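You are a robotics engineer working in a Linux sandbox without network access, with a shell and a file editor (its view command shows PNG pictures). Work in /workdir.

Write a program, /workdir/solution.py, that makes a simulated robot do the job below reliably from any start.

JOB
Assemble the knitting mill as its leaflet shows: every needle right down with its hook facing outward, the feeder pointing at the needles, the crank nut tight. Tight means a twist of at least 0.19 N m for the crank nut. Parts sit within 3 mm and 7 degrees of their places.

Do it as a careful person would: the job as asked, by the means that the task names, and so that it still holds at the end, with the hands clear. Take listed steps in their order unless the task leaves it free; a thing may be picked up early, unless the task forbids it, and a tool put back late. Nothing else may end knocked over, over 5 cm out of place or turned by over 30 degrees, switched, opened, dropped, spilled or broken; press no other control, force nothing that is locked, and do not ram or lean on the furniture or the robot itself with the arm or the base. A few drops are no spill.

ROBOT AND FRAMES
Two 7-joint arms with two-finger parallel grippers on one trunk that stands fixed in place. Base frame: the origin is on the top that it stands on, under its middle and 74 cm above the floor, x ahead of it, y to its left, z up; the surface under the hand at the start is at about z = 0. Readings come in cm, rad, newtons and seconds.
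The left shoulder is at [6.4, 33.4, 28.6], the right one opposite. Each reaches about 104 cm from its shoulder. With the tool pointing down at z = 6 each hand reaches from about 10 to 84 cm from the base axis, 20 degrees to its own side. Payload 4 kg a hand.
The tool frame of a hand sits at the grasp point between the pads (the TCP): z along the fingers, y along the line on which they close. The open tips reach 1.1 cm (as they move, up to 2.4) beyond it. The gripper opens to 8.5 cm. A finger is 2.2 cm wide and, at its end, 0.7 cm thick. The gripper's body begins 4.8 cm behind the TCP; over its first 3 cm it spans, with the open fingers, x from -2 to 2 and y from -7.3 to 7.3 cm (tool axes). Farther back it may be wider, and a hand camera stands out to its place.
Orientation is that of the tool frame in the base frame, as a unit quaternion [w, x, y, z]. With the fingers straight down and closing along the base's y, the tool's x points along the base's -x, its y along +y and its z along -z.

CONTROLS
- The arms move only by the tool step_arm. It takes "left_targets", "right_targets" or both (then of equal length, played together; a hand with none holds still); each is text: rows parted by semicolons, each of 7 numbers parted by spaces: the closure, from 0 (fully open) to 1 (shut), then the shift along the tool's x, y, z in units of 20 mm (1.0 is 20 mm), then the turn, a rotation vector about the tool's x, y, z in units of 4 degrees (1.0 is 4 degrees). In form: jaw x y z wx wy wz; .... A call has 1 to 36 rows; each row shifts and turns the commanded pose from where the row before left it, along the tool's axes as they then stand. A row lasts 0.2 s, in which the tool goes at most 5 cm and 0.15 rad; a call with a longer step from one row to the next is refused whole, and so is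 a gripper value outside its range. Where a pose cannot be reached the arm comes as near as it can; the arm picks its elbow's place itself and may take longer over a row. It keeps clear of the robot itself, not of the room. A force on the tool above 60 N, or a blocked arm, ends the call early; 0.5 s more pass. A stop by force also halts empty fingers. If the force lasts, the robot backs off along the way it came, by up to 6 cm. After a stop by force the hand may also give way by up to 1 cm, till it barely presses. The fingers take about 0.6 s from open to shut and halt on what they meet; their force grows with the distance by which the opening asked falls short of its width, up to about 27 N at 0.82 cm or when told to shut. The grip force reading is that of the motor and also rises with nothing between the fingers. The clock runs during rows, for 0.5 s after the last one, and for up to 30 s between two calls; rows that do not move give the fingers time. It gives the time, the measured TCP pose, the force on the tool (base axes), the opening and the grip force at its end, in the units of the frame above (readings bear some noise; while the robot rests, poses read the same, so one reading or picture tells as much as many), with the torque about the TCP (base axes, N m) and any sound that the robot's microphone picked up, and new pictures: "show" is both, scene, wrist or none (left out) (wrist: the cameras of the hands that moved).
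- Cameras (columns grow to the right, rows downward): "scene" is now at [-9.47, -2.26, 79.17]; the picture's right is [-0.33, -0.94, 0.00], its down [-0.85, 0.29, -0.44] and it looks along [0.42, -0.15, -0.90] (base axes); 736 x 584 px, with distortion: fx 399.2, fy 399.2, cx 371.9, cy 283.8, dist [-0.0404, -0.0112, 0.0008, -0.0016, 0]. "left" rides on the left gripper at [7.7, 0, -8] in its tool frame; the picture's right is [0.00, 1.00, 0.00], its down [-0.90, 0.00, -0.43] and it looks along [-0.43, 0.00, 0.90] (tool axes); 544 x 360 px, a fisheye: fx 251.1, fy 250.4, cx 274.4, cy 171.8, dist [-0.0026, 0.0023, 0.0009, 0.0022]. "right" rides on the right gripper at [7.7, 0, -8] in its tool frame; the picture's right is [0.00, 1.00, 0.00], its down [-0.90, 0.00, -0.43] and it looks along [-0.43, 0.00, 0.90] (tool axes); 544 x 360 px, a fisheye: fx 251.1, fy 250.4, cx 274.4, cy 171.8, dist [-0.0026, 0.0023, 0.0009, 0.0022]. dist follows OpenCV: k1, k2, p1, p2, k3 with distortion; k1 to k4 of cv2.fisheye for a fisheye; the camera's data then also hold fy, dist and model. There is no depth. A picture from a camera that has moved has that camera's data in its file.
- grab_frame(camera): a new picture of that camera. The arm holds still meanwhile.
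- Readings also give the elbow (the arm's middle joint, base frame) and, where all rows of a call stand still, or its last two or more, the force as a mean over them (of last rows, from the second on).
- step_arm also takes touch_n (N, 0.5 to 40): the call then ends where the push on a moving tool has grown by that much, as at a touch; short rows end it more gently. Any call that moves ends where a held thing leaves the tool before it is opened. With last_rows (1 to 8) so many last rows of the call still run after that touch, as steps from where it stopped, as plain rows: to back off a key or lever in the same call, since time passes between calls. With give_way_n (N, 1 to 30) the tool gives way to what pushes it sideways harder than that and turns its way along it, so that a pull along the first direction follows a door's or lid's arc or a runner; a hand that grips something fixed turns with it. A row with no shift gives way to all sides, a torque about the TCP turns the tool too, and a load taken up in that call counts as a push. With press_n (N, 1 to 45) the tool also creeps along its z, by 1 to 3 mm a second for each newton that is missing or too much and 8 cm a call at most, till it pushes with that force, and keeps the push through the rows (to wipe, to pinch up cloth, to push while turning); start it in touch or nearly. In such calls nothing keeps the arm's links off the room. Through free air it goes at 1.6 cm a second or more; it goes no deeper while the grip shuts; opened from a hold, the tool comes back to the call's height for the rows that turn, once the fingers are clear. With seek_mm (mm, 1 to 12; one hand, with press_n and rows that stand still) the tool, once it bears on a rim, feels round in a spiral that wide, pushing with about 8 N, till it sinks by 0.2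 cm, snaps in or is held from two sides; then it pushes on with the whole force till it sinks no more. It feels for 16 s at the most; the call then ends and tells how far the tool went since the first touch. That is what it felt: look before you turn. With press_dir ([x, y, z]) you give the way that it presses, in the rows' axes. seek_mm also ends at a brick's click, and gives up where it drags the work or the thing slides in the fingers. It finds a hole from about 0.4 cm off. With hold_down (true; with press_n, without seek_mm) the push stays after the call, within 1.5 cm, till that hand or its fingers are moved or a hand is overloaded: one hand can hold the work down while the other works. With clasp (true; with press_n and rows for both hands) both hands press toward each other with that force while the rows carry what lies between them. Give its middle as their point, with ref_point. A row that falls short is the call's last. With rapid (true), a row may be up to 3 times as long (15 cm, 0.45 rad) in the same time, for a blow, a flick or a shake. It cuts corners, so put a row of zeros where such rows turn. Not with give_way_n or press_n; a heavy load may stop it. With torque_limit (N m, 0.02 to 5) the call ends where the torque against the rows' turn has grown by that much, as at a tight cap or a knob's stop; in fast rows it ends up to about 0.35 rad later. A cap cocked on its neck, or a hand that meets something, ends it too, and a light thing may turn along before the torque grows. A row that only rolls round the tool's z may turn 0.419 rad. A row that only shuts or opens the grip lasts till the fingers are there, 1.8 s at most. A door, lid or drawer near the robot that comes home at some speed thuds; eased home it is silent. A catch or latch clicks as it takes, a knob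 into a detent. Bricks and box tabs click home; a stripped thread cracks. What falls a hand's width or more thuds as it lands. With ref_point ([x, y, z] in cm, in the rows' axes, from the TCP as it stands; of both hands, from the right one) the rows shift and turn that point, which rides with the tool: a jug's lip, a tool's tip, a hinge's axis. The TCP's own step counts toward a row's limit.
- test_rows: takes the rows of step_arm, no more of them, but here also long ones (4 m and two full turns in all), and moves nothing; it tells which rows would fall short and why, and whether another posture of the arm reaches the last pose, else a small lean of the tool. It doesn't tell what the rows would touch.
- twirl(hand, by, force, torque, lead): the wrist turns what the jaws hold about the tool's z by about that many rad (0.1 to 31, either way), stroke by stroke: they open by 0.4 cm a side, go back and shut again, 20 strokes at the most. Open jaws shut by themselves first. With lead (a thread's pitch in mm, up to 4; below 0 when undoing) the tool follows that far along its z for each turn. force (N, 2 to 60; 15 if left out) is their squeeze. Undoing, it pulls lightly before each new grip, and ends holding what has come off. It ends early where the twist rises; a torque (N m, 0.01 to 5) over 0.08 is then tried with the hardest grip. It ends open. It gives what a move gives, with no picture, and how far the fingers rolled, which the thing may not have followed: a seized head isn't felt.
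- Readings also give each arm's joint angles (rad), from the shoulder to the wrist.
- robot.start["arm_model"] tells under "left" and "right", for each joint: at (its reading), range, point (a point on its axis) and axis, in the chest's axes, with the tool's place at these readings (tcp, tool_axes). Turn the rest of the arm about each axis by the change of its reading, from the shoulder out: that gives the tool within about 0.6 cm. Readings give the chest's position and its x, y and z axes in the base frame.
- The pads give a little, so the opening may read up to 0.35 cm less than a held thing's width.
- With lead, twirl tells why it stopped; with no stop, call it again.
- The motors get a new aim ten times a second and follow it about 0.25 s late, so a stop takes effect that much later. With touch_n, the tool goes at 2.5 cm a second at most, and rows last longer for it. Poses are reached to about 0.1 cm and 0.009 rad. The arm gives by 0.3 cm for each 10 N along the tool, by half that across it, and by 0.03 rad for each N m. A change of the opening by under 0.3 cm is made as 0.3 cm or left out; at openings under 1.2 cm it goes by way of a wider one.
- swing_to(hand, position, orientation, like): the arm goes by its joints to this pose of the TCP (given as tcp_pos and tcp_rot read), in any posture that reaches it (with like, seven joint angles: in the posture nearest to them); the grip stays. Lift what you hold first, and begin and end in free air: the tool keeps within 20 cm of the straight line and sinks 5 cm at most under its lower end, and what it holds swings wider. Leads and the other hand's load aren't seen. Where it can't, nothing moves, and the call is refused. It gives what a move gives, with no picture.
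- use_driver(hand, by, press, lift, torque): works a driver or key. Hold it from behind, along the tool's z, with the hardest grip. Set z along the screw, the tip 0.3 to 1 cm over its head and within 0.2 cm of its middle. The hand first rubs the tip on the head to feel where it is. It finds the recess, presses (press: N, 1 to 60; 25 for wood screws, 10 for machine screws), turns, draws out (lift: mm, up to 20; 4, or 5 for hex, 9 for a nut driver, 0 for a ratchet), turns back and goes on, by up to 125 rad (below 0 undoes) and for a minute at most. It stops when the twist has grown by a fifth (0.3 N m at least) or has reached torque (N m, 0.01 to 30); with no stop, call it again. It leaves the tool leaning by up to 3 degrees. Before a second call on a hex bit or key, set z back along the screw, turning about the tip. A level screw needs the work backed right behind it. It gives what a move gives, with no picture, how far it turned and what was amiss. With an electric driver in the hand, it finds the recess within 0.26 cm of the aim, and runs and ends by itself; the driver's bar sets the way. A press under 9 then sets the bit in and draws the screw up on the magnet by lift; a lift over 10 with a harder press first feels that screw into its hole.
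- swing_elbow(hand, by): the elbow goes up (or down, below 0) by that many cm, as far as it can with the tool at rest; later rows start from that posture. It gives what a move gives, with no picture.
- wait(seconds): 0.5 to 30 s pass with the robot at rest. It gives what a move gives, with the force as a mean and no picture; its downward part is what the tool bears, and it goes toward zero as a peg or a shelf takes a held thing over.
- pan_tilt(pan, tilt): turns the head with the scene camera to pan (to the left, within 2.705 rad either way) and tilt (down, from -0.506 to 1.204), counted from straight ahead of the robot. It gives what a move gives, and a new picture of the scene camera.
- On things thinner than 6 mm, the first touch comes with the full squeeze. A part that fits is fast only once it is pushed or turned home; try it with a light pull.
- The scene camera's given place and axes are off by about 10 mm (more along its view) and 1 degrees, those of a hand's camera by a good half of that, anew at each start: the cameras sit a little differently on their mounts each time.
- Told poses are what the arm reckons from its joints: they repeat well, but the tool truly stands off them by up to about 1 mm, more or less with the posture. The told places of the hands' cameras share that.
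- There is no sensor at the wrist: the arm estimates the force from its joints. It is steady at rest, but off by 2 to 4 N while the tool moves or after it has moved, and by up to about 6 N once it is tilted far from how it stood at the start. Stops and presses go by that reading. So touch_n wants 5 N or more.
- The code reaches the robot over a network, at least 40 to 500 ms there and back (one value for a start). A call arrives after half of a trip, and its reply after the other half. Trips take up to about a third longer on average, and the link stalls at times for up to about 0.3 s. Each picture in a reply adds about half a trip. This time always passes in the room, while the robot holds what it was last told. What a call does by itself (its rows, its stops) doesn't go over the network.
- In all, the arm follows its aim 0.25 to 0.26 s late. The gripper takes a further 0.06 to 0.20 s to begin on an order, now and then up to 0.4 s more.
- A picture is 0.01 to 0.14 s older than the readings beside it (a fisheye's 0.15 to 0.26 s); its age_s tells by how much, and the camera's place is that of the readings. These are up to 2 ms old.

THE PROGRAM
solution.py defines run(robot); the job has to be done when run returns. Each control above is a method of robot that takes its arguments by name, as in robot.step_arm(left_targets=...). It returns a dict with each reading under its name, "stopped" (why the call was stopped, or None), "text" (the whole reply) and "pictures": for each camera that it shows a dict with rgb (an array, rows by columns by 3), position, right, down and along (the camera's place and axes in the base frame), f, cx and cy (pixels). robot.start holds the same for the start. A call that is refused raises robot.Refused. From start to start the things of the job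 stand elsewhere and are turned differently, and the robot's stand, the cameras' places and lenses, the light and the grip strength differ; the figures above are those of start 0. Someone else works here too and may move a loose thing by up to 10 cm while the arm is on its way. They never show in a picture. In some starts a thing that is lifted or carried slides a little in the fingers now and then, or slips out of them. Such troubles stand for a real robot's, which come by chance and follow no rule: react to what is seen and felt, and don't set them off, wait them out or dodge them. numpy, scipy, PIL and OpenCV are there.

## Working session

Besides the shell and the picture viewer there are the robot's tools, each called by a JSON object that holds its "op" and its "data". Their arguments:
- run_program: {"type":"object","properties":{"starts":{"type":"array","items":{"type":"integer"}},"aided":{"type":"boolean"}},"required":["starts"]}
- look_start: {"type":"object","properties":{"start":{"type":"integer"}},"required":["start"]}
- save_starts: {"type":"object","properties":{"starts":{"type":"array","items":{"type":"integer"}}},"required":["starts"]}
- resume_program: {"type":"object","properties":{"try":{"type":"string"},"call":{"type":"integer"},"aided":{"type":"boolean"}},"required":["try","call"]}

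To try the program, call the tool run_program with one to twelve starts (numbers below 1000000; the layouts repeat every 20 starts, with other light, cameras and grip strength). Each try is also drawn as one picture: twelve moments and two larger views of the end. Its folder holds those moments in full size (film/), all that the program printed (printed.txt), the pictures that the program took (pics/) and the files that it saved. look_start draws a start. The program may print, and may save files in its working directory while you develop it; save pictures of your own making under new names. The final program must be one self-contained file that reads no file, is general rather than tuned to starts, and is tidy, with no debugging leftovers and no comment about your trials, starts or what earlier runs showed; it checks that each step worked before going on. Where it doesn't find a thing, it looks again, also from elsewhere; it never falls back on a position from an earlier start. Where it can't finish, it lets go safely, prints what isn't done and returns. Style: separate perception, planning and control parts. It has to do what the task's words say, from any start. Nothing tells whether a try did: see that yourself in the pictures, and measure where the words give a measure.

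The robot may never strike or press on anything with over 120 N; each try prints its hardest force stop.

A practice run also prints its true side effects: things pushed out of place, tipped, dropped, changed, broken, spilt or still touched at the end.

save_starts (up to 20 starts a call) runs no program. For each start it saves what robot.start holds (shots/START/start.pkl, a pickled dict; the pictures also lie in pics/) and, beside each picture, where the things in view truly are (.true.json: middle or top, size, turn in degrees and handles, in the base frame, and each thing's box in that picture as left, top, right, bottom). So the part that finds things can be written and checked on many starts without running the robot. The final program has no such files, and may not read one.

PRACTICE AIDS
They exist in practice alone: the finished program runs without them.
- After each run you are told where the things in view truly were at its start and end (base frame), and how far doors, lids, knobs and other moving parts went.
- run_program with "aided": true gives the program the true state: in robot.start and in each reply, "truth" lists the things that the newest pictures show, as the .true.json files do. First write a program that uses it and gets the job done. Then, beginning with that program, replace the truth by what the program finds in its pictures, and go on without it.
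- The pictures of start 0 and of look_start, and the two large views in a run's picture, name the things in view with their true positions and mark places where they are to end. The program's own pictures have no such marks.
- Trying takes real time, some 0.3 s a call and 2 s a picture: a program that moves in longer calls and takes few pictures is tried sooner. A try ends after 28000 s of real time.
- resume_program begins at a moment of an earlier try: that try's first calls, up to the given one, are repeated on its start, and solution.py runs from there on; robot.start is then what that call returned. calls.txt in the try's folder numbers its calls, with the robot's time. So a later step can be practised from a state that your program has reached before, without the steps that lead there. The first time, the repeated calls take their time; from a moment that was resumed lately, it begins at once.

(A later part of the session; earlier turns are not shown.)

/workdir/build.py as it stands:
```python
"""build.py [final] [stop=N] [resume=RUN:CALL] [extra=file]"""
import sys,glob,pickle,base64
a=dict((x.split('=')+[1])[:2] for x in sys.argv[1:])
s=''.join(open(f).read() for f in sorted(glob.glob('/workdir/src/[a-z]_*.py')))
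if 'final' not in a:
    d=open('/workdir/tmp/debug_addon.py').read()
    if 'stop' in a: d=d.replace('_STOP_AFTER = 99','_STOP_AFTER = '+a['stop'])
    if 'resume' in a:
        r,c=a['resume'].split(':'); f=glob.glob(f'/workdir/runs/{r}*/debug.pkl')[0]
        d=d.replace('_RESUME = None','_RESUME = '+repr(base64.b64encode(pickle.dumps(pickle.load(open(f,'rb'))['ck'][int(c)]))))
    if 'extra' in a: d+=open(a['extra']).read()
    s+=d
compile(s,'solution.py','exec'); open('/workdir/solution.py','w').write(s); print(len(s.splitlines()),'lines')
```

{"op": "resume_program", "data": {"try": "052_start301", "call": 138}}

```text
start 301: the program ran to its end; ended at 611 s after 79 calls; force stops 0; side effects: none; picture: runs/053_start301/film.png
truly, at the start (base frame, cm): cam ring middle [38.1, 34.7, 2.4], turned 57.0 degrees; needle cylinder middle [19.0, 32.3, 3.9], turned -17.0 degrees; mill needle middle [16.5, -19.9, 5.0], turned -90.0 degrees; mill needle middle [16.5, -24.9, 5.0], turned -90.0 degrees; mill needle middle [16.5, -29.9, 5.0], turned -90.0 degrees; mill needle middle [21.0, -19.9, 5.0], turned -90.0 degrees; mill needle middle [21.0, -24.9, 5.0], turned -90.0 degrees; mill needle middle [21.0, -29.9, 5.0], turned -90.0 degrees; mill needle middle [25.5, -19.9, 5.0], turned -90.0 degrees; mill needle middle [25.5, -24.9, 5.0], turned -90.0 degrees; mill needle middle [25.5, -29.9, 5.0], turned -90.0 degrees; mill needle middle [30.0, -19.9, 5.0], turned -90.0 degrees; mill needle middle [30.0, -24.9, 5.0], turned -90.0 degrees; mill needle middle [30.0, -29.9, 5.0], turned -90.0 degrees; feeder mast middle [41.0, 6.6, 6.0], turned -90.0 degrees; yarn feeder middle [41.0, -1.4, 1.7], turned -90.0 degrees
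truly, at the end (base frame, cm): cam ring middle [27.0, 3.6, 5.6], turned -29.0 degrees; needle cylinder middle [27.0, 3.6, 7.7], turned -90.0 degrees; mill needle middle [16.5, -19.9, 5.0], turned -90.0 degrees; mill needle middle [16.5, -24.9, 5.0], turned -90.0 degrees; mill needle middle [16.5, -29.9, 5.0], turned -90.0 degrees; mill needle middle [21.0, -19.9, 5.0], turned -90.0 degrees; mill needle middle [21.0, -24.9, 5.0], turned -90.0 degrees; mill needle middle [21.0, -29.9, 5.0], turned -90.0 degrees; mill needle middle [25.5, -19.9, 5.0], turned -90.0 degrees; mill needle middle [25.5, -24.9, 5.0], turned -90.0 degrees; mill needle middle [25.5, -29.9, 5.0], turned -90.0 degrees; mill needle middle [30.0, -19.9, 5.0], turned -90.0 degrees; mill needle middle [30.0, -24.9, 5.0], turned -90.0 degrees; mill needle middle [30.0, -29.9, 5.0], turned -90.0 degrees; feeder mast middle [41.0, 6.7, 6.0], turned -90.0 degrees; yarn feeder middle [41.0, -1.4, 1.7], turned -90.0 degrees
```

```bash
cd /workdir && python build.py final; cat runs/053*/log.txt
```

```text
2152 lines
undo [-0.4, -0.37, -0.28, -0.28, -0.28, -0.22, -0.08, -0.14]
wring 45 0.29 base -0.1 rolled 0.743 tq -0.05 
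wring 45 0.29 base -0.06 rolled 0.094 tq -0.11 stopped in row 7 (right hand): the torque grew by the amount
wring 45 0.29 base -0.11 rolled 0.006 tq -0.03 stopped in row 3 (right hand): the torque grew by the amount
wring 45 0.29 base -0.1 rolled 0.013 tq -0.07 stopped in row 3 (right hand): the torque grew by the amount
wring 45 0.35 base -0.11 rolled 0.002 tq -0.08 stopped in row 3 (right hand): the torque grew by the amount
wring 45 0.35 base -0.15 rolled 0.024 tq -0.07 stopped in row 3 (right hand): the torque grew by the amount
undo [-0.24, -0.23, -0.23, -0.32, -0.32, -0.38, -0.24, -0.2]
wring 30 0.29 base -0.21 rolled 0.172 tq -0.16 stopped in row 10 (right hand): the torque grew by the amoun
wring 30 0.29 base -0.17 rolled 0.163 tq -0.05 stopped in row 10 (right hand): the torque grew by the amoun
wring 30 0.29 base -0.09 rolled 0.486 tq -0.08 stopped in row 25 (right hand): the torque grew by the amoun
```

```bash
cd /workdir; python build.py final && cp -r src tmp/src_054 && md5sum solution.py && python -m pyflakes solution.py 2>&1 | head -5; sed -n '/def screw/,/^# The corners/p' solution.py; sed -n '/^NUT_STROKE/,/^TRIES/p' solution.py; head -8 solution.py
```

```text
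2152 lines
86ac0e21cb3aac117c24ad5547e13e11  solution.py
python3.13: No module named pyflakes
    def screw(self, angle, torque, lead):
        """Turns what is between the fingers clockwise. Returns whether it resisted."""
        stopped = self.call(self.robot.twirl, hand=self.side, by=float(np.radians(angle)),
                            torque=torque, lead=lead)
        self.aim, self.closure = self.measured, np.interp(self.opening, OPENINGS, CLOSURES)
        if "nothing" in stopped:
            raise Setback("the fingers lost the nut")
        return bool(stopped)

    def wring(self, angle, torque, force):
        """Presses the fingertips on what is just under them and turns it slowly clockwise.
        Returns whether it resisted with the torque."""
        self.press(force, 2)
        steps = [np.array([0, 0, 0, 0, 0, angle / 30])] * 30
        stopped = self.play(steps, press_n=force, torque_limit=torque)
        self.aim = raised(self.measured, -GIVE * self.read("force")[2])
        return "torque grew" in stopped


# The corners, from the base, of the space in which an empty hand can turn about freely.
NUT_STROKE, NUT_STROKES = 155, 15  # a little more than the nut's six turns of thread
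NUT_PITCH = 1.0  # mm
NUT_SNUG, NUT_TIGHT = 0.25, 0.29  # N m
TRIES = 6
"""Assembles the knitting mill in the leaflet's order: cam ring, needle cylinder, crank, crank
nut, twelve needles, feeder mast, yarn feeder.

Parts are found by their colour and then measured by fitting their edges in the hand cameras'
pictures. A held part and its seat are measured in one picture, so that the arm's own errors drop
out; the last centimetres go by touch. Each step is checked before the next one begins. A part that
slips from the fingers is searched for, stood up if it has fallen over, and taken again.
"""
```

{"op": "run_program", "data": {"starts": [303,304,306,308,310]}}

```text
start 303: the program ran to its end; ended at 920 s after 397 calls; force stops 0; side effects: none; picture: runs/054_start303/film.png
truly, at the start (base frame, cm): cam ring middle [41.5, 25.1, 2.4], turned -90.0 degrees; needle cylinder middle [25.7, 23.2, 3.9], turned 165.0 degrees; mill needle middle [21.5, -19.9, 5.0], turned -90.0 degrees; mill needle middle [21.5, -24.9, 5.0], turned -90.0 degrees; mill needle middle [21.5, -29.9, 5.0], turned -90.0 degrees; mill needle middle [26.0, -19.9, 5.0], turned -90.0 degrees; mill needle middle [26.0, -24.9, 5.0], turned -90.0 degrees; mill needle middle [26.0, -29.9, 5.0], turned -90.0 degrees; mill needle middle [30.5, -19.9, 5.0], turned -90.0 degrees; mill needle middle [30.5, -24.9, 5.0], turned -90.0 degrees; mill needle middle [30.5, -29.9, 5.0], turned -90.0 degrees; mill needle middle [35.0, -19.9, 5.0], turned -90.0 degrees; mill needle middle [35.0, -24.9, 5.0], turned -90.0 degrees; mill needle middle [35.0, -29.9, 5.0], turned -90.0 degrees; feeder mast middle [46.0, 6.6, 6.0], turned -90.0 degrees; yarn feeder middle [49.7, 4.5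, 1.7], turned -94.0 degrees
truly, at the end (base frame, cm): cam ring middle [32.0, 3.6, 5.6], turned -149.0 degrees; needle cylinder middle [32.0, 3.6, 7.7], turned 180.0 degrees; mill needle middle [34.4, -0.5, 10.9], turned -60.0 degrees; mill needle middle [29.6, -0.5, 10.9], turned -120.0 degrees; mill needle middle [32.0, -1.1, 10.9], turned -90.0 degrees; mill needle middle [36.9, 3.6, 10.9], turned 0.0 degrees; mill needle middle [36.2, 1.2, 10.9], turned -30.0 degrees; mill needle middle [27.9, 1.3, 10.9], turned -150.0 degrees; mill needle middle [34.4, 7.8, 10.9], turned 60.0 degrees; mill needle middle [27.3, 3.7, 10.9], turned 180.0 degrees; mill needle middle [36.2, 6.0, 10.9], turned 30.0 degrees; mill needle middle [29.7, 7.8, 10.9], turned 120.0 degrees; mill needle middle [27.9, 6.0, 10.9], turned 150.0 degrees; mill needle middle [32.1, 8.5, 10.9], turned 90.0 degrees; feeder mast middle [32.0, 12.8, 9.2], turned -90.0 degrees; yarn feeder middle [32.1, 11.8, 13.4], turned -90.0 degrees
The knitting mill is assembled.

start 304: the program ran to its end; ended at 1050 s after 392 calls; force stops 0; side effects: none; picture: runs/054_start304/film.png
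truly, at the start (base frame, cm): cam ring middle [36.5, 25.1, 2.4], turned -90.0 degrees; needle cylinder middle [19.4, 29.5, 3.9], turned 89.0 degrees; mill needle middle [16.5, -19.9, 5.0], turned -90.0 degrees; mill needle middle [16.5, -24.9, 5.0], turned -90.0 degrees; mill needle middle [16.5, -29.9, 5.0], turned -90.0 degrees; mill needle middle [21.0, -19.9, 5.0], turned -90.0 degrees; mill needle middle [21.0, -24.9, 5.0], turned -90.0 degrees; mill needle middle [21.0, -29.9, 5.0], turned -90.0 degrees; mill needle middle [25.5, -19.9, 5.0], turned -90.0 degrees; mill needle middle [25.5, -24.9, 5.0], turned -90.0 degrees; mill needle middle [25.5, -29.9, 5.0], turned -90.0 degrees; mill needle middle [30.0, -19.9, 5.0], turned -90.0 degrees; mill needle middle [30.0, -24.9, 5.0], turned -90.0 degrees; mill needle middle [30.0, -29.9, 5.0], turned -90.0 degrees; feeder mast middle [41.0, 6.6, 6.0], turned -90.0 degrees; yarn feeder middle [41.0, -1.5, 1.7], turned -90.0 degrees
truly, at the end (base frame, cm): cam ring middle [26.9, 3.5, 5.6], turned -151.0 degrees; needle cylinder middle [27.0, 3.6, 7.7], turned 90.0 degrees; mill needle middle [22.9, 1.2, 10.9], turned -150.0 degrees; mill needle middle [27.0, -1.2, 10.9], turned -90.0 degrees; mill needle middle [24.6, -0.5, 10.9], turned -120.0 degrees; mill needle middle [22.2, 3.6, 10.9], turned 180.0 degrees; mill needle middle [31.2, 1.2, 10.9], turned -30.0 degrees; mill needle middle [29.4, -0.6, 10.9], turned -60.0 degrees; mill needle middle [31.2, 6.0, 10.9], turned 30.0 degrees; mill needle middle [22.9, 6.0, 10.9], turned 150.0 degrees; mill needle middle [31.8, 3.6, 10.9], turned 0.0 degrees; mill needle middle [24.6, 7.7, 10.9], turned 120.0 degrees; mill needle middle [27.0, 8.4, 10.9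], turned 90.0 degrees; mill needle middle [29.4, 7.8, 10.9], turned 60.0 degrees; feeder mast middle [27.0, 12.8, 9.2], turned -90.0 degrees; yarn feeder middle [27.0, 11.7, 13.4], turned -91.0 degrees
The knitting mill is assembled.

start 306: the program ran to its end; ended at 958 s after 395 calls; force stops 0; side effects: none; picture: runs/054_start306/film.png
truly, at the start (base frame, cm): cam ring middle [39.9, 35.6, 2.4], turned -168.0 degrees; needle cylinder middle [20.8, 29.2, 3.9], turned 144.0 degrees; mill needle middle [21.5, -14.9, 5.0], turned -90.0 degrees; mill needle middle [21.5, -19.9, 5.0], turned -90.0 degrees; mill needle middle [21.5, -24.9, 5.0], turned -90.0 degrees; mill needle middle [26.0, -14.9, 5.0], turned -90.0 degrees; mill needle middle [26.0, -19.9, 5.0], turned -90.0 degrees; mill needle middle [26.0, -24.9, 5.0], turned -90.0 degrees; mill needle middle [30.5, -14.9, 5.0], turned -90.0 degrees; mill needle middle [30.5, -19.9, 5.0], turned -90.0 degrees; mill needle middle [30.5, -24.9, 5.0], turned -90.0 degrees; mill needle middle [35.0, -14.9, 5.0], turned -90.0 degrees; mill needle middle [35.0, -19.9, 5.0], turned -90.0 degrees; mill needle middle [35.0, -24.9, 5.0], turned -90.0 degrees; feeder mast middle [46.0, 11.6, 6.0], turned -90.0 degrees; yarn feeder middle [46.0, 3.6, 1.7], turned -90.0 degrees
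truly, at the end (base frame, cm): cam ring middle [32.0, 8.6, 5.6], turned 129.0 degrees; needle cylinder middle [32.0, 8.6, 7.7], turned 180.0 degrees; mill needle middle [27.9, 6.3, 10.9], turned -150.0 degrees; mill needle middle [32.0, 3.9, 10.9], turned -90.0 degrees; mill needle middle [29.6, 4.5, 10.9], turned -120.0 degrees; mill needle middle [27.2, 8.7, 10.9], turned 180.0 degrees; mill needle middle [36.2, 6.3, 10.9], turned -30.0 degrees; mill needle middle [34.4, 4.5, 10.9], turned -60.0 degrees; mill needle middle [34.4, 12.8, 10.9], turned 60.0 degrees; mill needle middle [36.2, 11.0, 10.9], turned 30.0 degrees; mill needle middle [36.8, 8.7, 10.9], turned 0.0 degrees; mill needle middle [29.7, 12.8, 10.9], turned 120.0 degrees; mill needle middle [32.0, 13.5, 10.9], turned 90.0 degrees; mill needle middle [27.9, 11.1, 10.9], turned 150.0 degrees; feeder mast middle [32.0, 17.8, 9.2], turned -90.0 degrees; yarn feeder middle [32.1, 16.7, 13.4], turned -89.0 degrees
Trying again: the needle slipped out of the fingers.
The knitting mill is assembled.

start 308: the program ran to its end; ended at 1094 s after 414 calls; force stops 0; side effects: none; picture: runs/054_start308/film.png
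truly, at the start (base frame, cm): cam ring middle [41.5, 30.1, 2.4], turned -90.0 degrees; needle cylinder middle [23.1, 33.4, 3.9], turned 68.0 degrees; mill needle middle [21.5, -14.9, 5.0], turned -90.0 degrees; mill needle middle [21.5, -19.9, 5.0], turned -90.0 degrees; mill needle middle [21.5, -24.9, 5.0], turned -90.0 degrees; mill needle middle [26.0, -14.9, 5.0], turned -90.0 degrees; mill needle middle [26.0, -19.9, 5.0], turned -90.0 degrees; mill needle middle [26.0, -24.9, 5.0], turned -90.0 degrees; mill needle middle [30.5, -14.9, 5.0], turned -90.0 degrees; mill needle middle [30.5, -19.9, 5.0], turned -90.0 degrees; mill needle middle [30.5, -24.9, 5.0], turned -90.0 degrees; mill needle middle [35.0, -14.9, 5.0], turned -90.0 degrees; mill needle middle [35.0, -19.9, 5.0], turned -90.0 degrees; mill needle middle [35.0, -24.9, 5.0], turned -90.0 degrees; feeder mast middle [46.0, 11.6, 6.0], turned -90.0 degrees; yarn feeder middle [46.0, 3.5, 1.7], turned -90.0 degrees
truly, at the end (base frame, cm): cam ring middle [32.0, 8.6, 5.6], turned -153.0 degrees; needle cylinder middle [32.1, 8.6, 7.7], turned 0.0 degrees; mill needle middle [27.9, 6.2, 10.9], turned -150.0 degrees; mill needle middle [32.1, 3.8, 10.9], turned -90.0 degrees; mill needle middle [29.7, 4.4, 10.9], turned -120.0 degrees; mill needle middle [36.2, 11.0, 10.9], turned 30.0 degrees; mill needle middle [36.2, 6.2, 10.9], turned -30.0 degrees; mill needle middle [34.5, 4.4, 10.9], turned -60.0 degrees; mill needle middle [27.3, 8.6, 10.9], turned 180.0 degrees; mill needle middle [34.5, 12.7, 10.9], turned 60.0 degrees; mill needle middle [36.9, 8.6, 10.9], turned 0.0 degrees; mill needle middle [29.7, 12.7, 10.9], turned 120.0 degrees; mill needle middle [28.0, 11.0, 10.9],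 turned 150.0 degrees; mill needle middle [32.0, 13.3, 10.9], turned 90.0 degrees; feeder mast middle [32.1, 17.8, 9.2], turned -90.0 degrees; yarn feeder middle [32.1, 16.7, 13.4], turned -90.0 degrees
Trying again: the crank nut does not become tight.
Trying again: the yarn feeder slipped out of the fingers.
The knitting mill is assembled.

start 310: the program ran to its end; ended at 1048 s after 397 calls; force stops 0; side effects: none; picture: runs/054_start310/film.png
truly, at the start (base frame, cm): cam ring middle [38.7, 29.1, 2.4], turned 174.0 degrees; needle cylinder middle [21.0, 35.4, 3.9], turned 50.0 degrees; mill needle middle [21.5, -14.9, 5.0], turned -90.0 degrees; mill needle middle [21.5, -19.9, 5.0], turned -90.0 degrees; mill needle middle [21.5, -24.9, 5.0], turned -90.0 degrees; mill needle middle [26.0, -14.9, 5.0], turned -90.0 degrees; mill needle middle [26.0, -19.9, 5.0], turned -90.0 degrees; mill needle middle [26.0, -24.9, 5.0], turned -90.0 degrees; mill needle middle [30.5, -14.9, 5.0], turned -90.0 degrees; mill needle middle [30.5, -19.9, 5.0], turned -90.0 degrees; mill needle middle [30.5, -24.9, 5.0], turned -90.0 degrees; mill needle middle [35.0, -14.9, 5.0], turned -90.0 degrees; mill needle middle [35.0, -19.9, 5.0], turned -90.0 degrees; mill needle middle [35.0, -24.9, 5.0], turned -90.0 degrees; feeder mast middle [46.0, 11.6, 6.0], turned -90.0 degrees; yarn feeder middle [46.0, 3.5, 1.7], turned -90.0 degrees
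truly, at the end (base frame, cm): cam ring middle [32.0, 8.6, 5.6], turned 107.0 degrees; needle cylinder middle [32.0, 8.6, 7.7], turned 89.0 degrees; mill needle middle [27.8, 6.3, 10.9], turned -151.0 degrees; mill needle middle [32.0, 3.8, 10.9], turned -90.0 degrees; mill needle middle [29.5, 4.5, 10.9], turned -121.0 degrees; mill needle middle [27.2, 8.7, 10.9], turned 179.0 degrees; mill needle middle [36.1, 6.2, 10.9], turned -31.0 degrees; mill needle middle [34.4, 4.5, 10.9], turned -61.0 degrees; mill needle middle [27.9, 11.1, 10.9], turned 149.0 degrees; mill needle middle [36.2, 11.0, 10.9], turned 29.0 degrees; mill needle middle [36.8, 8.6, 10.9], turned -1.0 degrees; mill needle middle [29.7, 12.8, 10.9], turned 119.0 degrees; mill needle middle [32.0, 13.4, 10.9], turned 89.0 degrees; mill needle middle [34.5, 12.7, 10.9], turned 59.0 degrees; feeder mast middle [32.0, 17.8, 9.2], turned -90.0 degrees; yarn feeder middle [32.0, 16.7, 13.4], turned -90.0 degrees
The knitting mill is assembled.
```

```bash
cd /workdir; md5sum solution.py; for r in runs/054*; do echo -n "${r#runs/} "; awk '{t=$2; d=t-p; p=t; if ($4=="twirl") {printf " T%.0f", d; n=0} else if (seen || n!="") {n++; if (n>1 && n<=7) printf " %.1f", d}} END {print ""}' $r/calls.txt; done; python tmp/t67.py tmp/v057.png 054_start303:32:3.6 054_start304:27:3.6 054_start306:32:8.6 054_start308:32:8.6 054_start310:32:8.6
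```

```text
86ac0e21cb3aac117c24ad5547e13e11  solution.py
054_start303  T9 T9 T9 T9 T9 T9 T8 T9 T9 T9 T9 T9 T9 T16 0.9 0.9 3.2 1.0 1.3 1.6
054_start304  T9 T9 T9 T9 T9 T9 T9 T9 T9 T9 T9 T9 T9 T17 1.2 1.5 3.3 1.4 1.7 1.5
054_start306  T9 T9 T9 T9 T9 T9 T9 T9 T9 T9 T9 T9 T9 T16 0.9 1.0 3.1 1.7 1.1 1.7
054_start308  T9 T9 T9 T9 T9 T9 T9 T9 T9 T9 T9 T9 T9 T17 1.2 1.2 3.4 3.0 1.6 1.2 T12 1.2 1.2 3.4 1.1 1.6 1.9
054_start310  T9 T9 T9 T9 T9 T9 T9 T9 T9 T9 T9 T9 T9 T17 1.1 1.5 3.3 3.1 1.4 1.9
```

View /workdir/tmp/v057.png

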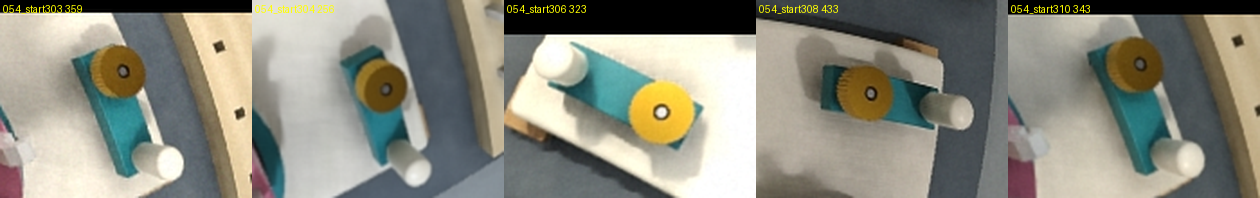

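```bash
cd /workdir && md5sum solution.py && wc -l solution.py && cat tmp/t67.py
```

```text
86ac0e21cb3aac117c24ad5547e13e11  solution.py
2152 solution.py
"""t67.py OUT RUN...: the crank and nut in the last hand picture of each run that shows them best"""
import sys,glob,json,numpy as np,cv2
from PIL import Image,ImageDraw
disc={}
tiles=[]
for spec in sys.argv[2:]:
    run,x,y=spec.split(':'); p=np.array([float(x)-1.5,float(y)-12.8,7.0])
    best=None
    fs=sorted(f for f in glob.glob(f'/workdir/runs/{run}/pics/*.json') if 'true' not in f and 'scene' not in f)
    for f in fs[-45:]:
        j=json.load(open(f)); d=p-np.array(j['position']); c=np.array([d@j['right'],d@j['down'],d@j['along']])
        th=np.arctan2(np.hypot(*c[:2]),c[2]); u=j['cx']+j['f']*th*c[0]/np.hypot(*c[:2]); v=j['cy']+j['f']*th*c[1]/np.hypot(*c[:2])
        if 70<u<470 and 30<v<200:
            s=np.linalg.norm(d)*(1.5-0.5*np.hypot(*d[:2])/np.linalg.norm(d))
            if best is None or s<best[0]: best=(s,f,u,v)
    _,f,u,v=best
    im=Image.open(f[:-5]+'.png').convert('RGB').crop((int(u-70),int(v-55),int(u+70),int(v+55))).resize((252,198),Image.LANCZOS)
    ImageDraw.Draw(im).text((3,3),run+' '+f.split('/')[-1][:3],fill='yellow'); tiles.append(im)
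out=Image.new('RGB',(252*min(5,len(tiles)),198*((len(tiles)+4)//5)))
for i,t in enumerate(tiles): out.paste(t,(252*(i%5),198*(i//5)))
out.save(sys.argv[1])
```

{"op": "run_program", "data": {"starts": [311,313,315,317,302]}}

```text
start 311: the program ran to its end; ended at 949 s after 388 calls; force stops 0; side effects: none; picture: runs/055_start311/film.png
truly, at the start (base frame, cm): cam ring middle [48.2, 17.2, 2.4], turned 25.0 degrees; needle cylinder middle [19.0, 12.8, 3.9], turned -45.0 degrees; mill needle middle [21.5, -34.9, 5.0], turned -90.0 degrees; mill needle middle [21.5, -39.9, 5.0], turned -90.0 degrees; mill needle middle [21.5, -44.9, 5.0], turned -90.0 degrees; mill needle middle [26.0, -34.9, 5.0], turned -90.0 degrees; mill needle middle [26.0, -39.9, 5.0], turned -90.0 degrees; mill needle middle [26.0, -44.9, 5.0], turned -90.0 degrees; mill needle middle [30.5, -34.9, 5.0], turned -90.0 degrees; mill needle middle [30.5, -39.9, 5.0], turned -90.0 degrees; mill needle middle [30.5, -44.9, 5.0], turned -90.0 degrees; mill needle middle [35.0, -34.9, 5.0], turned -90.0 degrees; mill needle middle [35.0, -39.9, 5.0], turned -90.0 degrees; mill needle middle [35.0, -44.9, 5.0], turned -90.0 degrees; feeder mast middle [46.0, -8.4, 6.0], turned -90.0 degrees; yarn feeder middle [46.0, -16.4, 1.7], turned -90.0 degrees
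truly, at the end (base frame, cm): cam ring middle [32.0, -11.4, 5.6], turned -34.0 degrees; needle cylinder middle [32.0, -11.4, 7.7], turned -1.0 degrees; mill needle middle [32.0, -16.1, 10.9], turned -91.0 degrees; mill needle middle [34.4, -15.6, 10.9], turned -61.0 degrees; mill needle middle [36.2, -13.8, 10.9], turned -31.0 degrees; mill needle middle [29.6, -15.5, 10.9], turned -121.0 degrees; mill needle middle [36.8, -11.4, 10.9], turned -1.0 degrees; mill needle middle [36.2, -9.0, 10.9], turned 29.0 degrees; mill needle middle [27.9, -13.7, 10.9], turned -151.0 degrees; mill needle middle [34.5, -7.2, 10.9], turned 59.0 degrees; mill needle middle [32.1, -6.5, 10.9], turned 89.0 degrees; mill needle middle [27.2, -11.3, 10.9], turned 178.0 degrees; mill needle middle [29.6, -7.2, 10.9], turned 120.0 degrees; mill needle middle [27.9, -8.9, 10.9], turned 149.0 degrees; feeder mast middle [32.0, -2.2, 9.2], turned -90.0 degrees; yarn feeder middle [32.0, -3.2, 13.4], turned -90.0 degrees
The knitting mill is assembled.

start 313: the program ran to its end; ended at 1086 s after 396 calls; force stops 0; side effects: none; picture: runs/055_start313/film.png
truly, at the start (base frame, cm): cam ring middle [36.9, 32.9, 2.4], turned 27.0 degrees; needle cylinder middle [20.2, 29.9, 3.9], turned -96.0 degrees; mill needle middle [16.5, -19.9, 5.0], turned -90.0 degrees; mill needle middle [16.5, -24.9, 5.0], turned -90.0 degrees; mill needle middle [16.5, -29.9, 5.0], turned -90.0 degrees; mill needle middle [21.0, -19.9, 5.0], turned -90.0 degrees; mill needle middle [21.0, -24.9, 5.0], turned -90.0 degrees; mill needle middle [21.0, -29.9, 5.0], turned -90.0 degrees; mill needle middle [25.5, -19.9, 5.0], turned -90.0 degrees; mill needle middle [25.5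, -24.9, 5.0], turned -90.0 degrees; mill needle middle [25.5, -29.9, 5.0], turned -90.0 degrees; mill needle middle [30.0, -19.9, 5.0], turned -90.0 degrees; mill needle middle [30.0, -24.9, 5.0], turned -90.0 degrees; mill needle middle [30.0, -29.9, 5.0], turned -90.0 degrees; feeder mast middle [41.0, 6.6, 6.0], turned -90.0 degrees; yarn feeder middle [40.0, -3.2, 1.7], turned -105.0 degrees
truly, at the end (base frame, cm): cam ring middle [27.1, 3.6, 5.6], turned 25.0 degrees; needle cylinder middle [27.0, 3.6, 7.7], turned -90.0 degrees; mill needle middle [22.9, 1.3, 10.9], turned -151.0 degrees; mill needle middle [27.0, -1.1, 10.9], turned -90.0 degrees; mill needle middle [24.6, -0.5, 10.9], turned -120.0 degrees; mill needle middle [22.2, 3.7, 10.9], turned 180.0 degrees; mill needle middle [31.8, 3.6, 10.9], turned 0.0 degrees; mill needle middle [29.4, -0.5, 10.9], turned -61.0 degrees; mill needle middle [29.5, 7.8, 10.9], turned 60.0 degrees; mill needle middle [22.9, 6.1, 10.9], turned 150.0 degrees; mill needle middle [31.2, 1.2, 10.9], turned -31.0 degrees; mill needle middle [24.7, 7.8, 10.9], turned 119.0 degrees; mill needle middle [27.0, 8.5, 10.9], turned 90.0 degrees; mill needle middle [31.2, 6.0, 10.9], turned 30.0 degrees; feeder mast middle [27.0, 12.8, 9.2], turned -90.0 degrees; yarn feeder middle [27.1, 11.7, 13.4], turned -87.0 degrees
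Trying again: the cam ring is not where it was.
The knitting mill is assembled.

start 315: the program ran to its end; ended at 978 s after 402 calls; force stops 0; side effects: none; picture: runs/055_start315/film.png
truly, at the start (base frame, cm): cam ring middle [44.4, 27.4, 2.4], turned 79.0 degrees; needle cylinder middle [17.7, 20.9, 3.9], turned -84.0 degrees; mill needle middle [21.5, -24.9, 5.0], turned -90.0 degrees; mill needle middle [21.5, -29.9, 5.0], turned -90.0 degrees; mill needle middle [21.5, -34.9, 5.0], turned -90.0 degrees; mill needle middle [26.0, -24.9, 5.0], turned -90.0 degrees; mill needle middle [26.0, -29.9, 5.0], turned -90.0 degrees; mill needle middle [26.0, -34.9, 5.0], turned -90.0 degrees; mill needle middle [30.5, -24.9, 5.0], turned -90.0 degrees; mill needle middle [30.5, -29.9, 5.0], turned -90.0 degrees; mill needle middle [30.5, -34.9, 5.0], turned -90.0 degrees; mill needle middle [35.0, -24.9, 5.0], turned -90.0 degrees; mill needle middle [35.0, -29.9, 5.0], turned -90.0 degrees; mill needle middle [35.0, -34.9, 5.0], turned -90.0 degrees; feeder mast middle [46.0, 1.6, 6.0], turned -90.0 degrees; yarn feeder middle [45.2, -8.0, 1.7], turned 85.0 degrees
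truly, at the end (base frame, cm): cam ring middle [32.1, -1.5, 5.6], turned 21.0 degrees; needle cylinder middle [32.0, -1.4, 7.7], turned -90.0 degrees; mill needle middle [27.9, -3.7, 10.9], turned -150.0 degrees; mill needle middle [29.6, -5.5, 10.9], turned -120.0 degrees; mill needle middle [32.0, -6.2, 10.9], turned -90.0 degrees; mill needle middle [36.8, -1.4, 10.9], turned 0.0 degrees; mill needle middle [36.2, -3.8, 10.9], turned -30.0 degrees; mill needle middle [34.4, -5.5, 10.9], turned -60.0 degrees; mill needle middle [27.2, -1.3, 10.9], turned 180.0 degrees; mill needle middle [34.4, 2.8, 10.9], turned 60.0 degrees; mill needle middle [36.2, 1.0, 10.9], turned 30.0 degrees; mill needle middle [29.6, 2.8, 10.9], turned 120.0 degrees; mill needle middle [27.9, 1.1, 10.9], turned 149.0 degrees; mill needle middle [32.0, 3.4, 10.9], turned 90.0 degrees; feeder mast middle [32.0, 7.8, 9.2], turned -90.0 degrees; yarn feeder middle [32.1, 6.7, 13.4], turned -90.0 degrees
The knitting mill is assembled.

start 317: the program ran to its end; ended at 984 s after 375 calls; force stops 0; side effects: none; picture: runs/055_start317/film.png
truly, at the start (base frame, cm): cam ring middle [39.7, 26.2, 2.4], turned -90.0 degrees; needle cylinder middle [24.3, 29.2, 3.9], turned 71.0 degrees; mill needle middle [21.5, -19.9, 5.0], turned -90.0 degrees; mill needle middle [21.5, -24.9, 5.0], turned -90.0 degrees; mill needle middle [21.5, -29.9, 5.0], turned -90.0 degrees; mill needle middle [26.0, -19.9, 5.0], turned -90.0 degrees; mill needle middle [26.0, -24.9, 5.0], turned -90.0 degrees; mill needle middle [26.0, -29.9, 5.0], turned -90.0 degrees; mill needle middle [30.5, -19.9, 5.0], turned -90.0 degrees; mill needle middle [30.5, -24.9, 5.0], turned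 -90.0 degrees; mill needle middle [30.5, -29.9, 5.0], turned -90.0 degrees; mill needle middle [35.0, -19.9, 5.0], turned -90.0 degrees; mill needle middle [35.0, -24.9, 5.0], turned -90.0 degrees; mill needle middle [35.0, -29.9, 5.0], turned -90.0 degrees; feeder mast middle [46.0, 6.6, 6.0], turned -90.0 degrees; yarn feeder middle [45.5, -2.3, 1.7], turned 151.0 degrees
truly, at the end (base frame, cm): cam ring middle [32.0, 3.6, 5.6], turned -152.0 degrees; needle cylinder middle [32.0, 3.6, 7.7], turned 90.0 degrees; mill needle middle [34.4, -0.5, 10.9], turned -60.0 degrees; mill needle middle [29.6, -0.5, 10.9], turned -120.0 degrees; mill needle middle [32.0, -1.2, 10.9], turned -90.0 degrees; mill needle middle [36.8, 3.6, 10.9], turned 0.0 degrees; mill needle middle [36.1, 1.2, 10.9], turned -30.0 degrees; mill needle middle [27.8, 1.3, 10.9], turned -150.0 degrees; mill needle middle [27.9, 6.0, 10.9], turned 149.0 degrees; mill needle middle [27.2, 3.7, 10.9], turned 179.0 degrees; mill needle middle [36.2, 6.0, 10.9], turned 30.0 degrees; mill needle middle [29.6, 7.8, 10.9], turned 119.0 degrees; mill needle middle [32.0, 8.4, 10.9], turned 90.0 degrees; mill needle middle [34.4, 7.8, 10.9], turned 60.0 degrees; feeder mast middle [32.0, 12.8, 9.2], turned -90.0 degrees; yarn feeder middle [32.0, 11.7, 13.4], turned -90.0 degrees
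The knitting mill is assembled.

start 302: the program ran to its end; ended at 890 s after 382 calls; force stops 0; side effects: none; picture: runs/055_start302/film.png
truly, at the start (base frame, cm): cam ring middle [41.5, 25.1, 2.4], turned -90.0 degrees; needle cylinder middle [21.1, 29.2, 3.9], turned 61.0 degrees; mill needle middle [21.5, -19.9, 5.0], turned -90.0 degrees; mill needle middle [21.5, -24.9, 5.0], turned -90.0 degrees; mill needle middle [21.5, -29.9, 5.0], turned -90.0 degrees; mill needle middle [26.0, -19.9, 5.0], turned -90.0 degrees; mill needle middle [26.0, -24.9, 5.0], turned -90.0 degrees; mill needle middle [26.0, -29.9, 5.0], turned -90.0 degrees; mill needle middle [30.5, -19.9, 5.0], turned -90.0 degrees; mill needle middle [30.5, -24.9, 5.0], turned -90.0 degrees; mill needle middle [30.5, -29.9, 5.0], turned -90.0 degrees; mill needle middle [35.0, -19.9, 5.0], turned -90.0 degrees; mill needle middle [35.0, -24.9, 5.0], turned -90.0 degrees; mill needle middle [35.0, -29.9, 5.0], turned -90.0 degrees; feeder mast middle [46.0, 6.6, 6.0], turned -90.0 degrees; yarn feeder middle [46.0, -1.4, 1.7], turned -90.0 degrees
truly, at the end (base frame, cm): cam ring middle [32.0, 3.6, 5.6], turned -148.0 degrees; needle cylinder middle [32.0, 3.7, 7.7], turned 90.0 degrees; mill needle middle [34.4, -0.5, 10.9], turned -60.0 degrees; mill needle middle [29.6, -0.5, 10.9], turned -121.0 degrees; mill needle middle [32.0, -1.1, 10.9], turned -90.0 degrees; mill needle middle [36.8, 3.7, 10.9], turned 0.0 degrees; mill needle middle [36.1, 1.3, 10.9], turned -30.0 degrees; mill needle middle [27.8, 1.3, 10.9], turned -150.0 degrees; mill needle middle [34.4, 7.8, 10.9], turned 60.0 degrees; mill needle middle [27.2, 3.7, 10.9], turned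 180.0 degrees; mill needle middle [36.1, 6.1, 10.9], turned 30.0 degrees; mill needle middle [29.6, 7.8, 10.9], turned 120.0 degrees; mill needle middle [27.8, 6.1, 10.9], turned 150.0 degrees; mill needle middle [32.0, 8.5, 10.9], turned 90.0 degrees; feeder mast middle [32.0, 12.8, 9.2], turned -90.0 degrees; yarn feeder middle [32.1, 11.7, 13.4], turned -90.0 degrees
The knitting mill is assembled.
```

```bash
cd /workdir && python tmp/t67.py tmp/v058.png 055_start311:32.0:-11.4 055_start313:27.0:3.6 055_start315:32.0:-1.4 055_start317:32.0:3.6 055_start302:32.0:3.6; for s in 311 313 315 317 302; do echo == $s; cat runs/055_start$s/printed.txt | head; done; ls runs/055_start311 runs/055_start311/film; grep -n -i "torque_limit\|twirl" runs/055_start311/calls.txt | cut -c1-260 | tail
```

```text
== 311
The knitting mill is assembled.
== 313
Trying again: the cam ring is not where it was.
The knitting mill is assembled.
== 315
The knitting mill is assembled.
== 317
The knitting mill is assembled.
== 302
The knitting mill is assembled.
runs/055_start311:
calls.txt
film
film.png
pics
printed.txt
solution.py

runs/055_start311/film:
00_0s.png
01_25s.png
02_90s.png
03_119s.png
04_150s.png
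05_211s.png
06_274s.png
07_399s.png
08_507s.png
09_631s.png
10_876s.png
11_949s.png
117:117 289.0 s twirl
119:119 303.6 s twirl
121:121 318.5 s twirl
123:123 333.4 s twirl
125:125 348.4 s twirl
127:127 363.6 s twirl
129:129 378.4 s twirl
131:131 393.3 s twirl
133:133 408.2 s twirl
135:135 430.6 s twirl
```

View /workdir/tmp/v058.png

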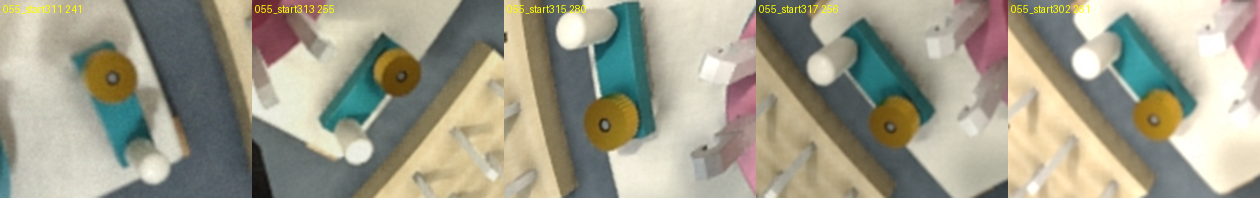

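View /workdir/runs/055_start313/film.png

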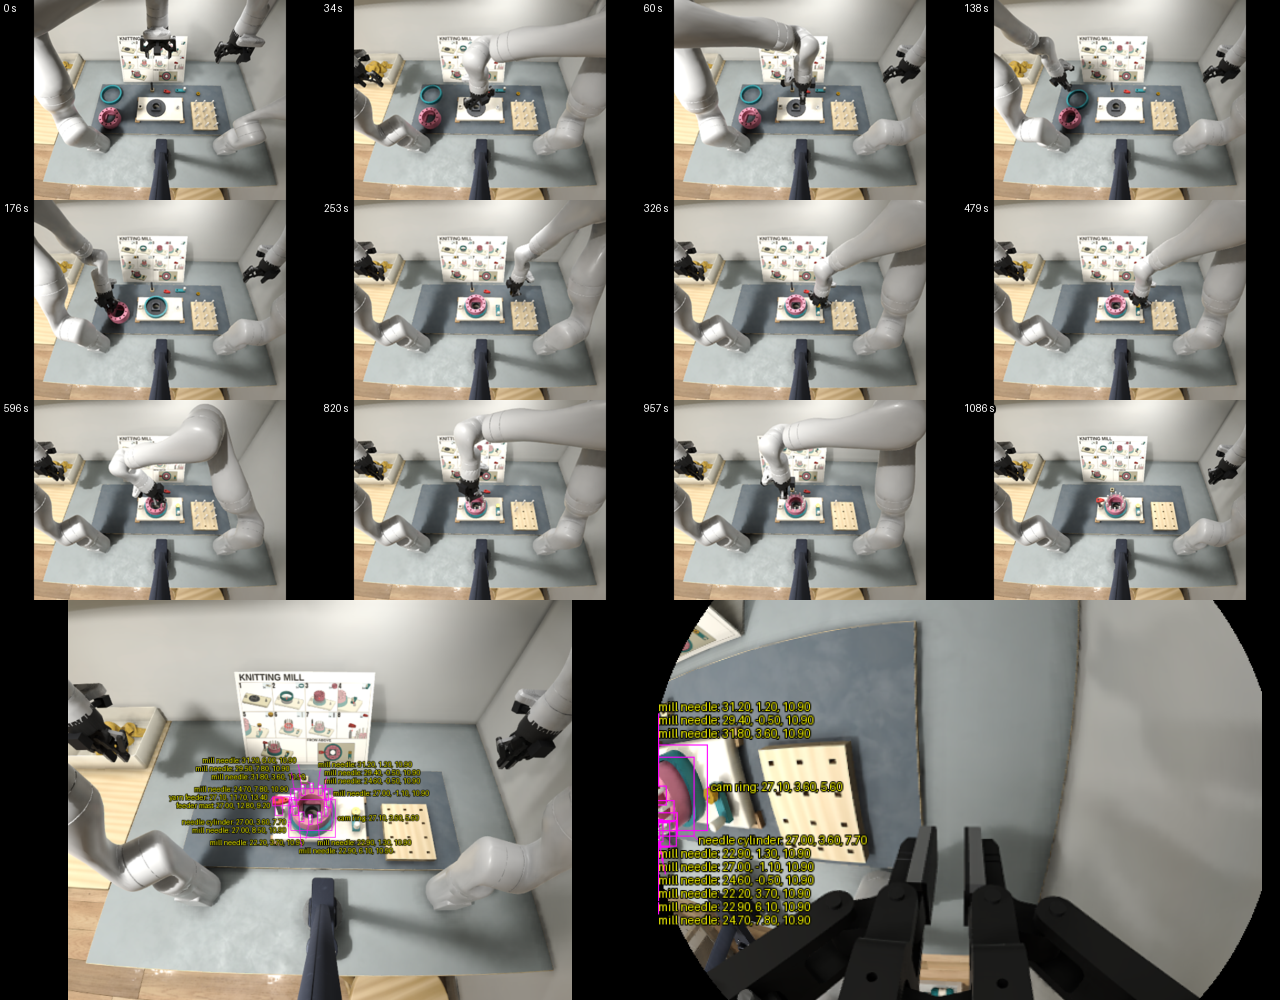

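```bash
cd /workdir && md5sum solution.py runs/055_start*/solution.py runs/054_start*/solution.py | awk '{print $1}' | sort | uniq -c; grep -n "^import\|^from" solution.py; grep -n -i "open(\|pickle\|imwrite\|\.save\|truth\|debug\|trial\|start [0-9]\|TODO\|earlier run" solution.py; echo ---; grep -n "print(" solution.py; python -m pyflakes solution.py 2>/dev/null | head; for d in runs/054_start* runs/055_start*; do echo "$d: $(tr '\n' '|' < $d/printed.txt)"; done; sed -n 1,30p solution.py
```

```text
     11 86ac0e21cb3aac117c24ad5547e13e11
9:from collections import Counter, namedtuple
10:from contextlib import suppress
11:from copy import copy
12:from functools import cached_property, lru_cache
13:from itertools import chain, combinations, product
15:import cv2
16:import numpy as np
17:from scipy.ndimage import gaussian_filter1d
18:from scipy.optimize import least_squares
19:from scipy.spatial.transform import Rotation
---
2110:                print(f"Trying again: {setback}.")
2149:        print("The knitting mill is assembled.")
2151:        print(f"Stopped because {setback}. Not done: {', '.join(assembly.left_to_do())}.")
runs/054_start303: The knitting mill is assembled.|
runs/054_start304: The knitting mill is assembled.|
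runs/054_start306: Trying again: the needle slipped out of the fingers.|The knitting mill is assembled.|
runs/054_start308: Trying again: the crank nut does not become tight.|Trying again: the yarn feeder slipped out of the fingers.|The knitting mill is assembled.|
runs/054_start310: The knitting mill is assembled.|
runs/055_start302: The knitting mill is assembled.|
runs/055_start311: The knitting mill is assembled.|
runs/055_start313: Trying again: the cam ring is not where it was.|The knitting mill is assembled.|
runs/055_start315: The knitting mill is assembled.|
runs/055_start317: The knitting mill is assembled.|
"""Assembles the knitting mill in the leaflet's order: cam ring, needle cylinder, crank, crank
nut, twelve needles, feeder mast, yarn feeder.

Parts are found by their colour and then measured by fitting their edges in the hand cameras'
pictures. A held part and its seat are measured in one picture, so that the arm's own errors drop
out; the last centimetres go by touch. Each step is checked before the next one begins. A part that
slips from the fingers is searched for, stood up if it has fallen over, and taken again.
"""
from collections import Counter, namedtuple
from contextlib import suppress
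from copy import copy
from functools import cached_property, lru_cache
from itertools import chain, combinations, product

import cv2
import numpy as np
from scipy.ndimage import gaussian_filter1d
from scipy.optimize import least_squares
from scipy.spatial.transform import Rotation

# ======================================================================================
# Geometry. Lengths are in cm, angles in degrees, poses are 4 x 4 matrices.
# ======================================================================================

UP = np.array([0.0, 0.0, 1.0])


def pose(position=(0, 0, 0), yaw=0.0):
    c, s = np.cos(np.radians(yaw)), np.sin(np.radians(yaw))
    x, y, z = position
```

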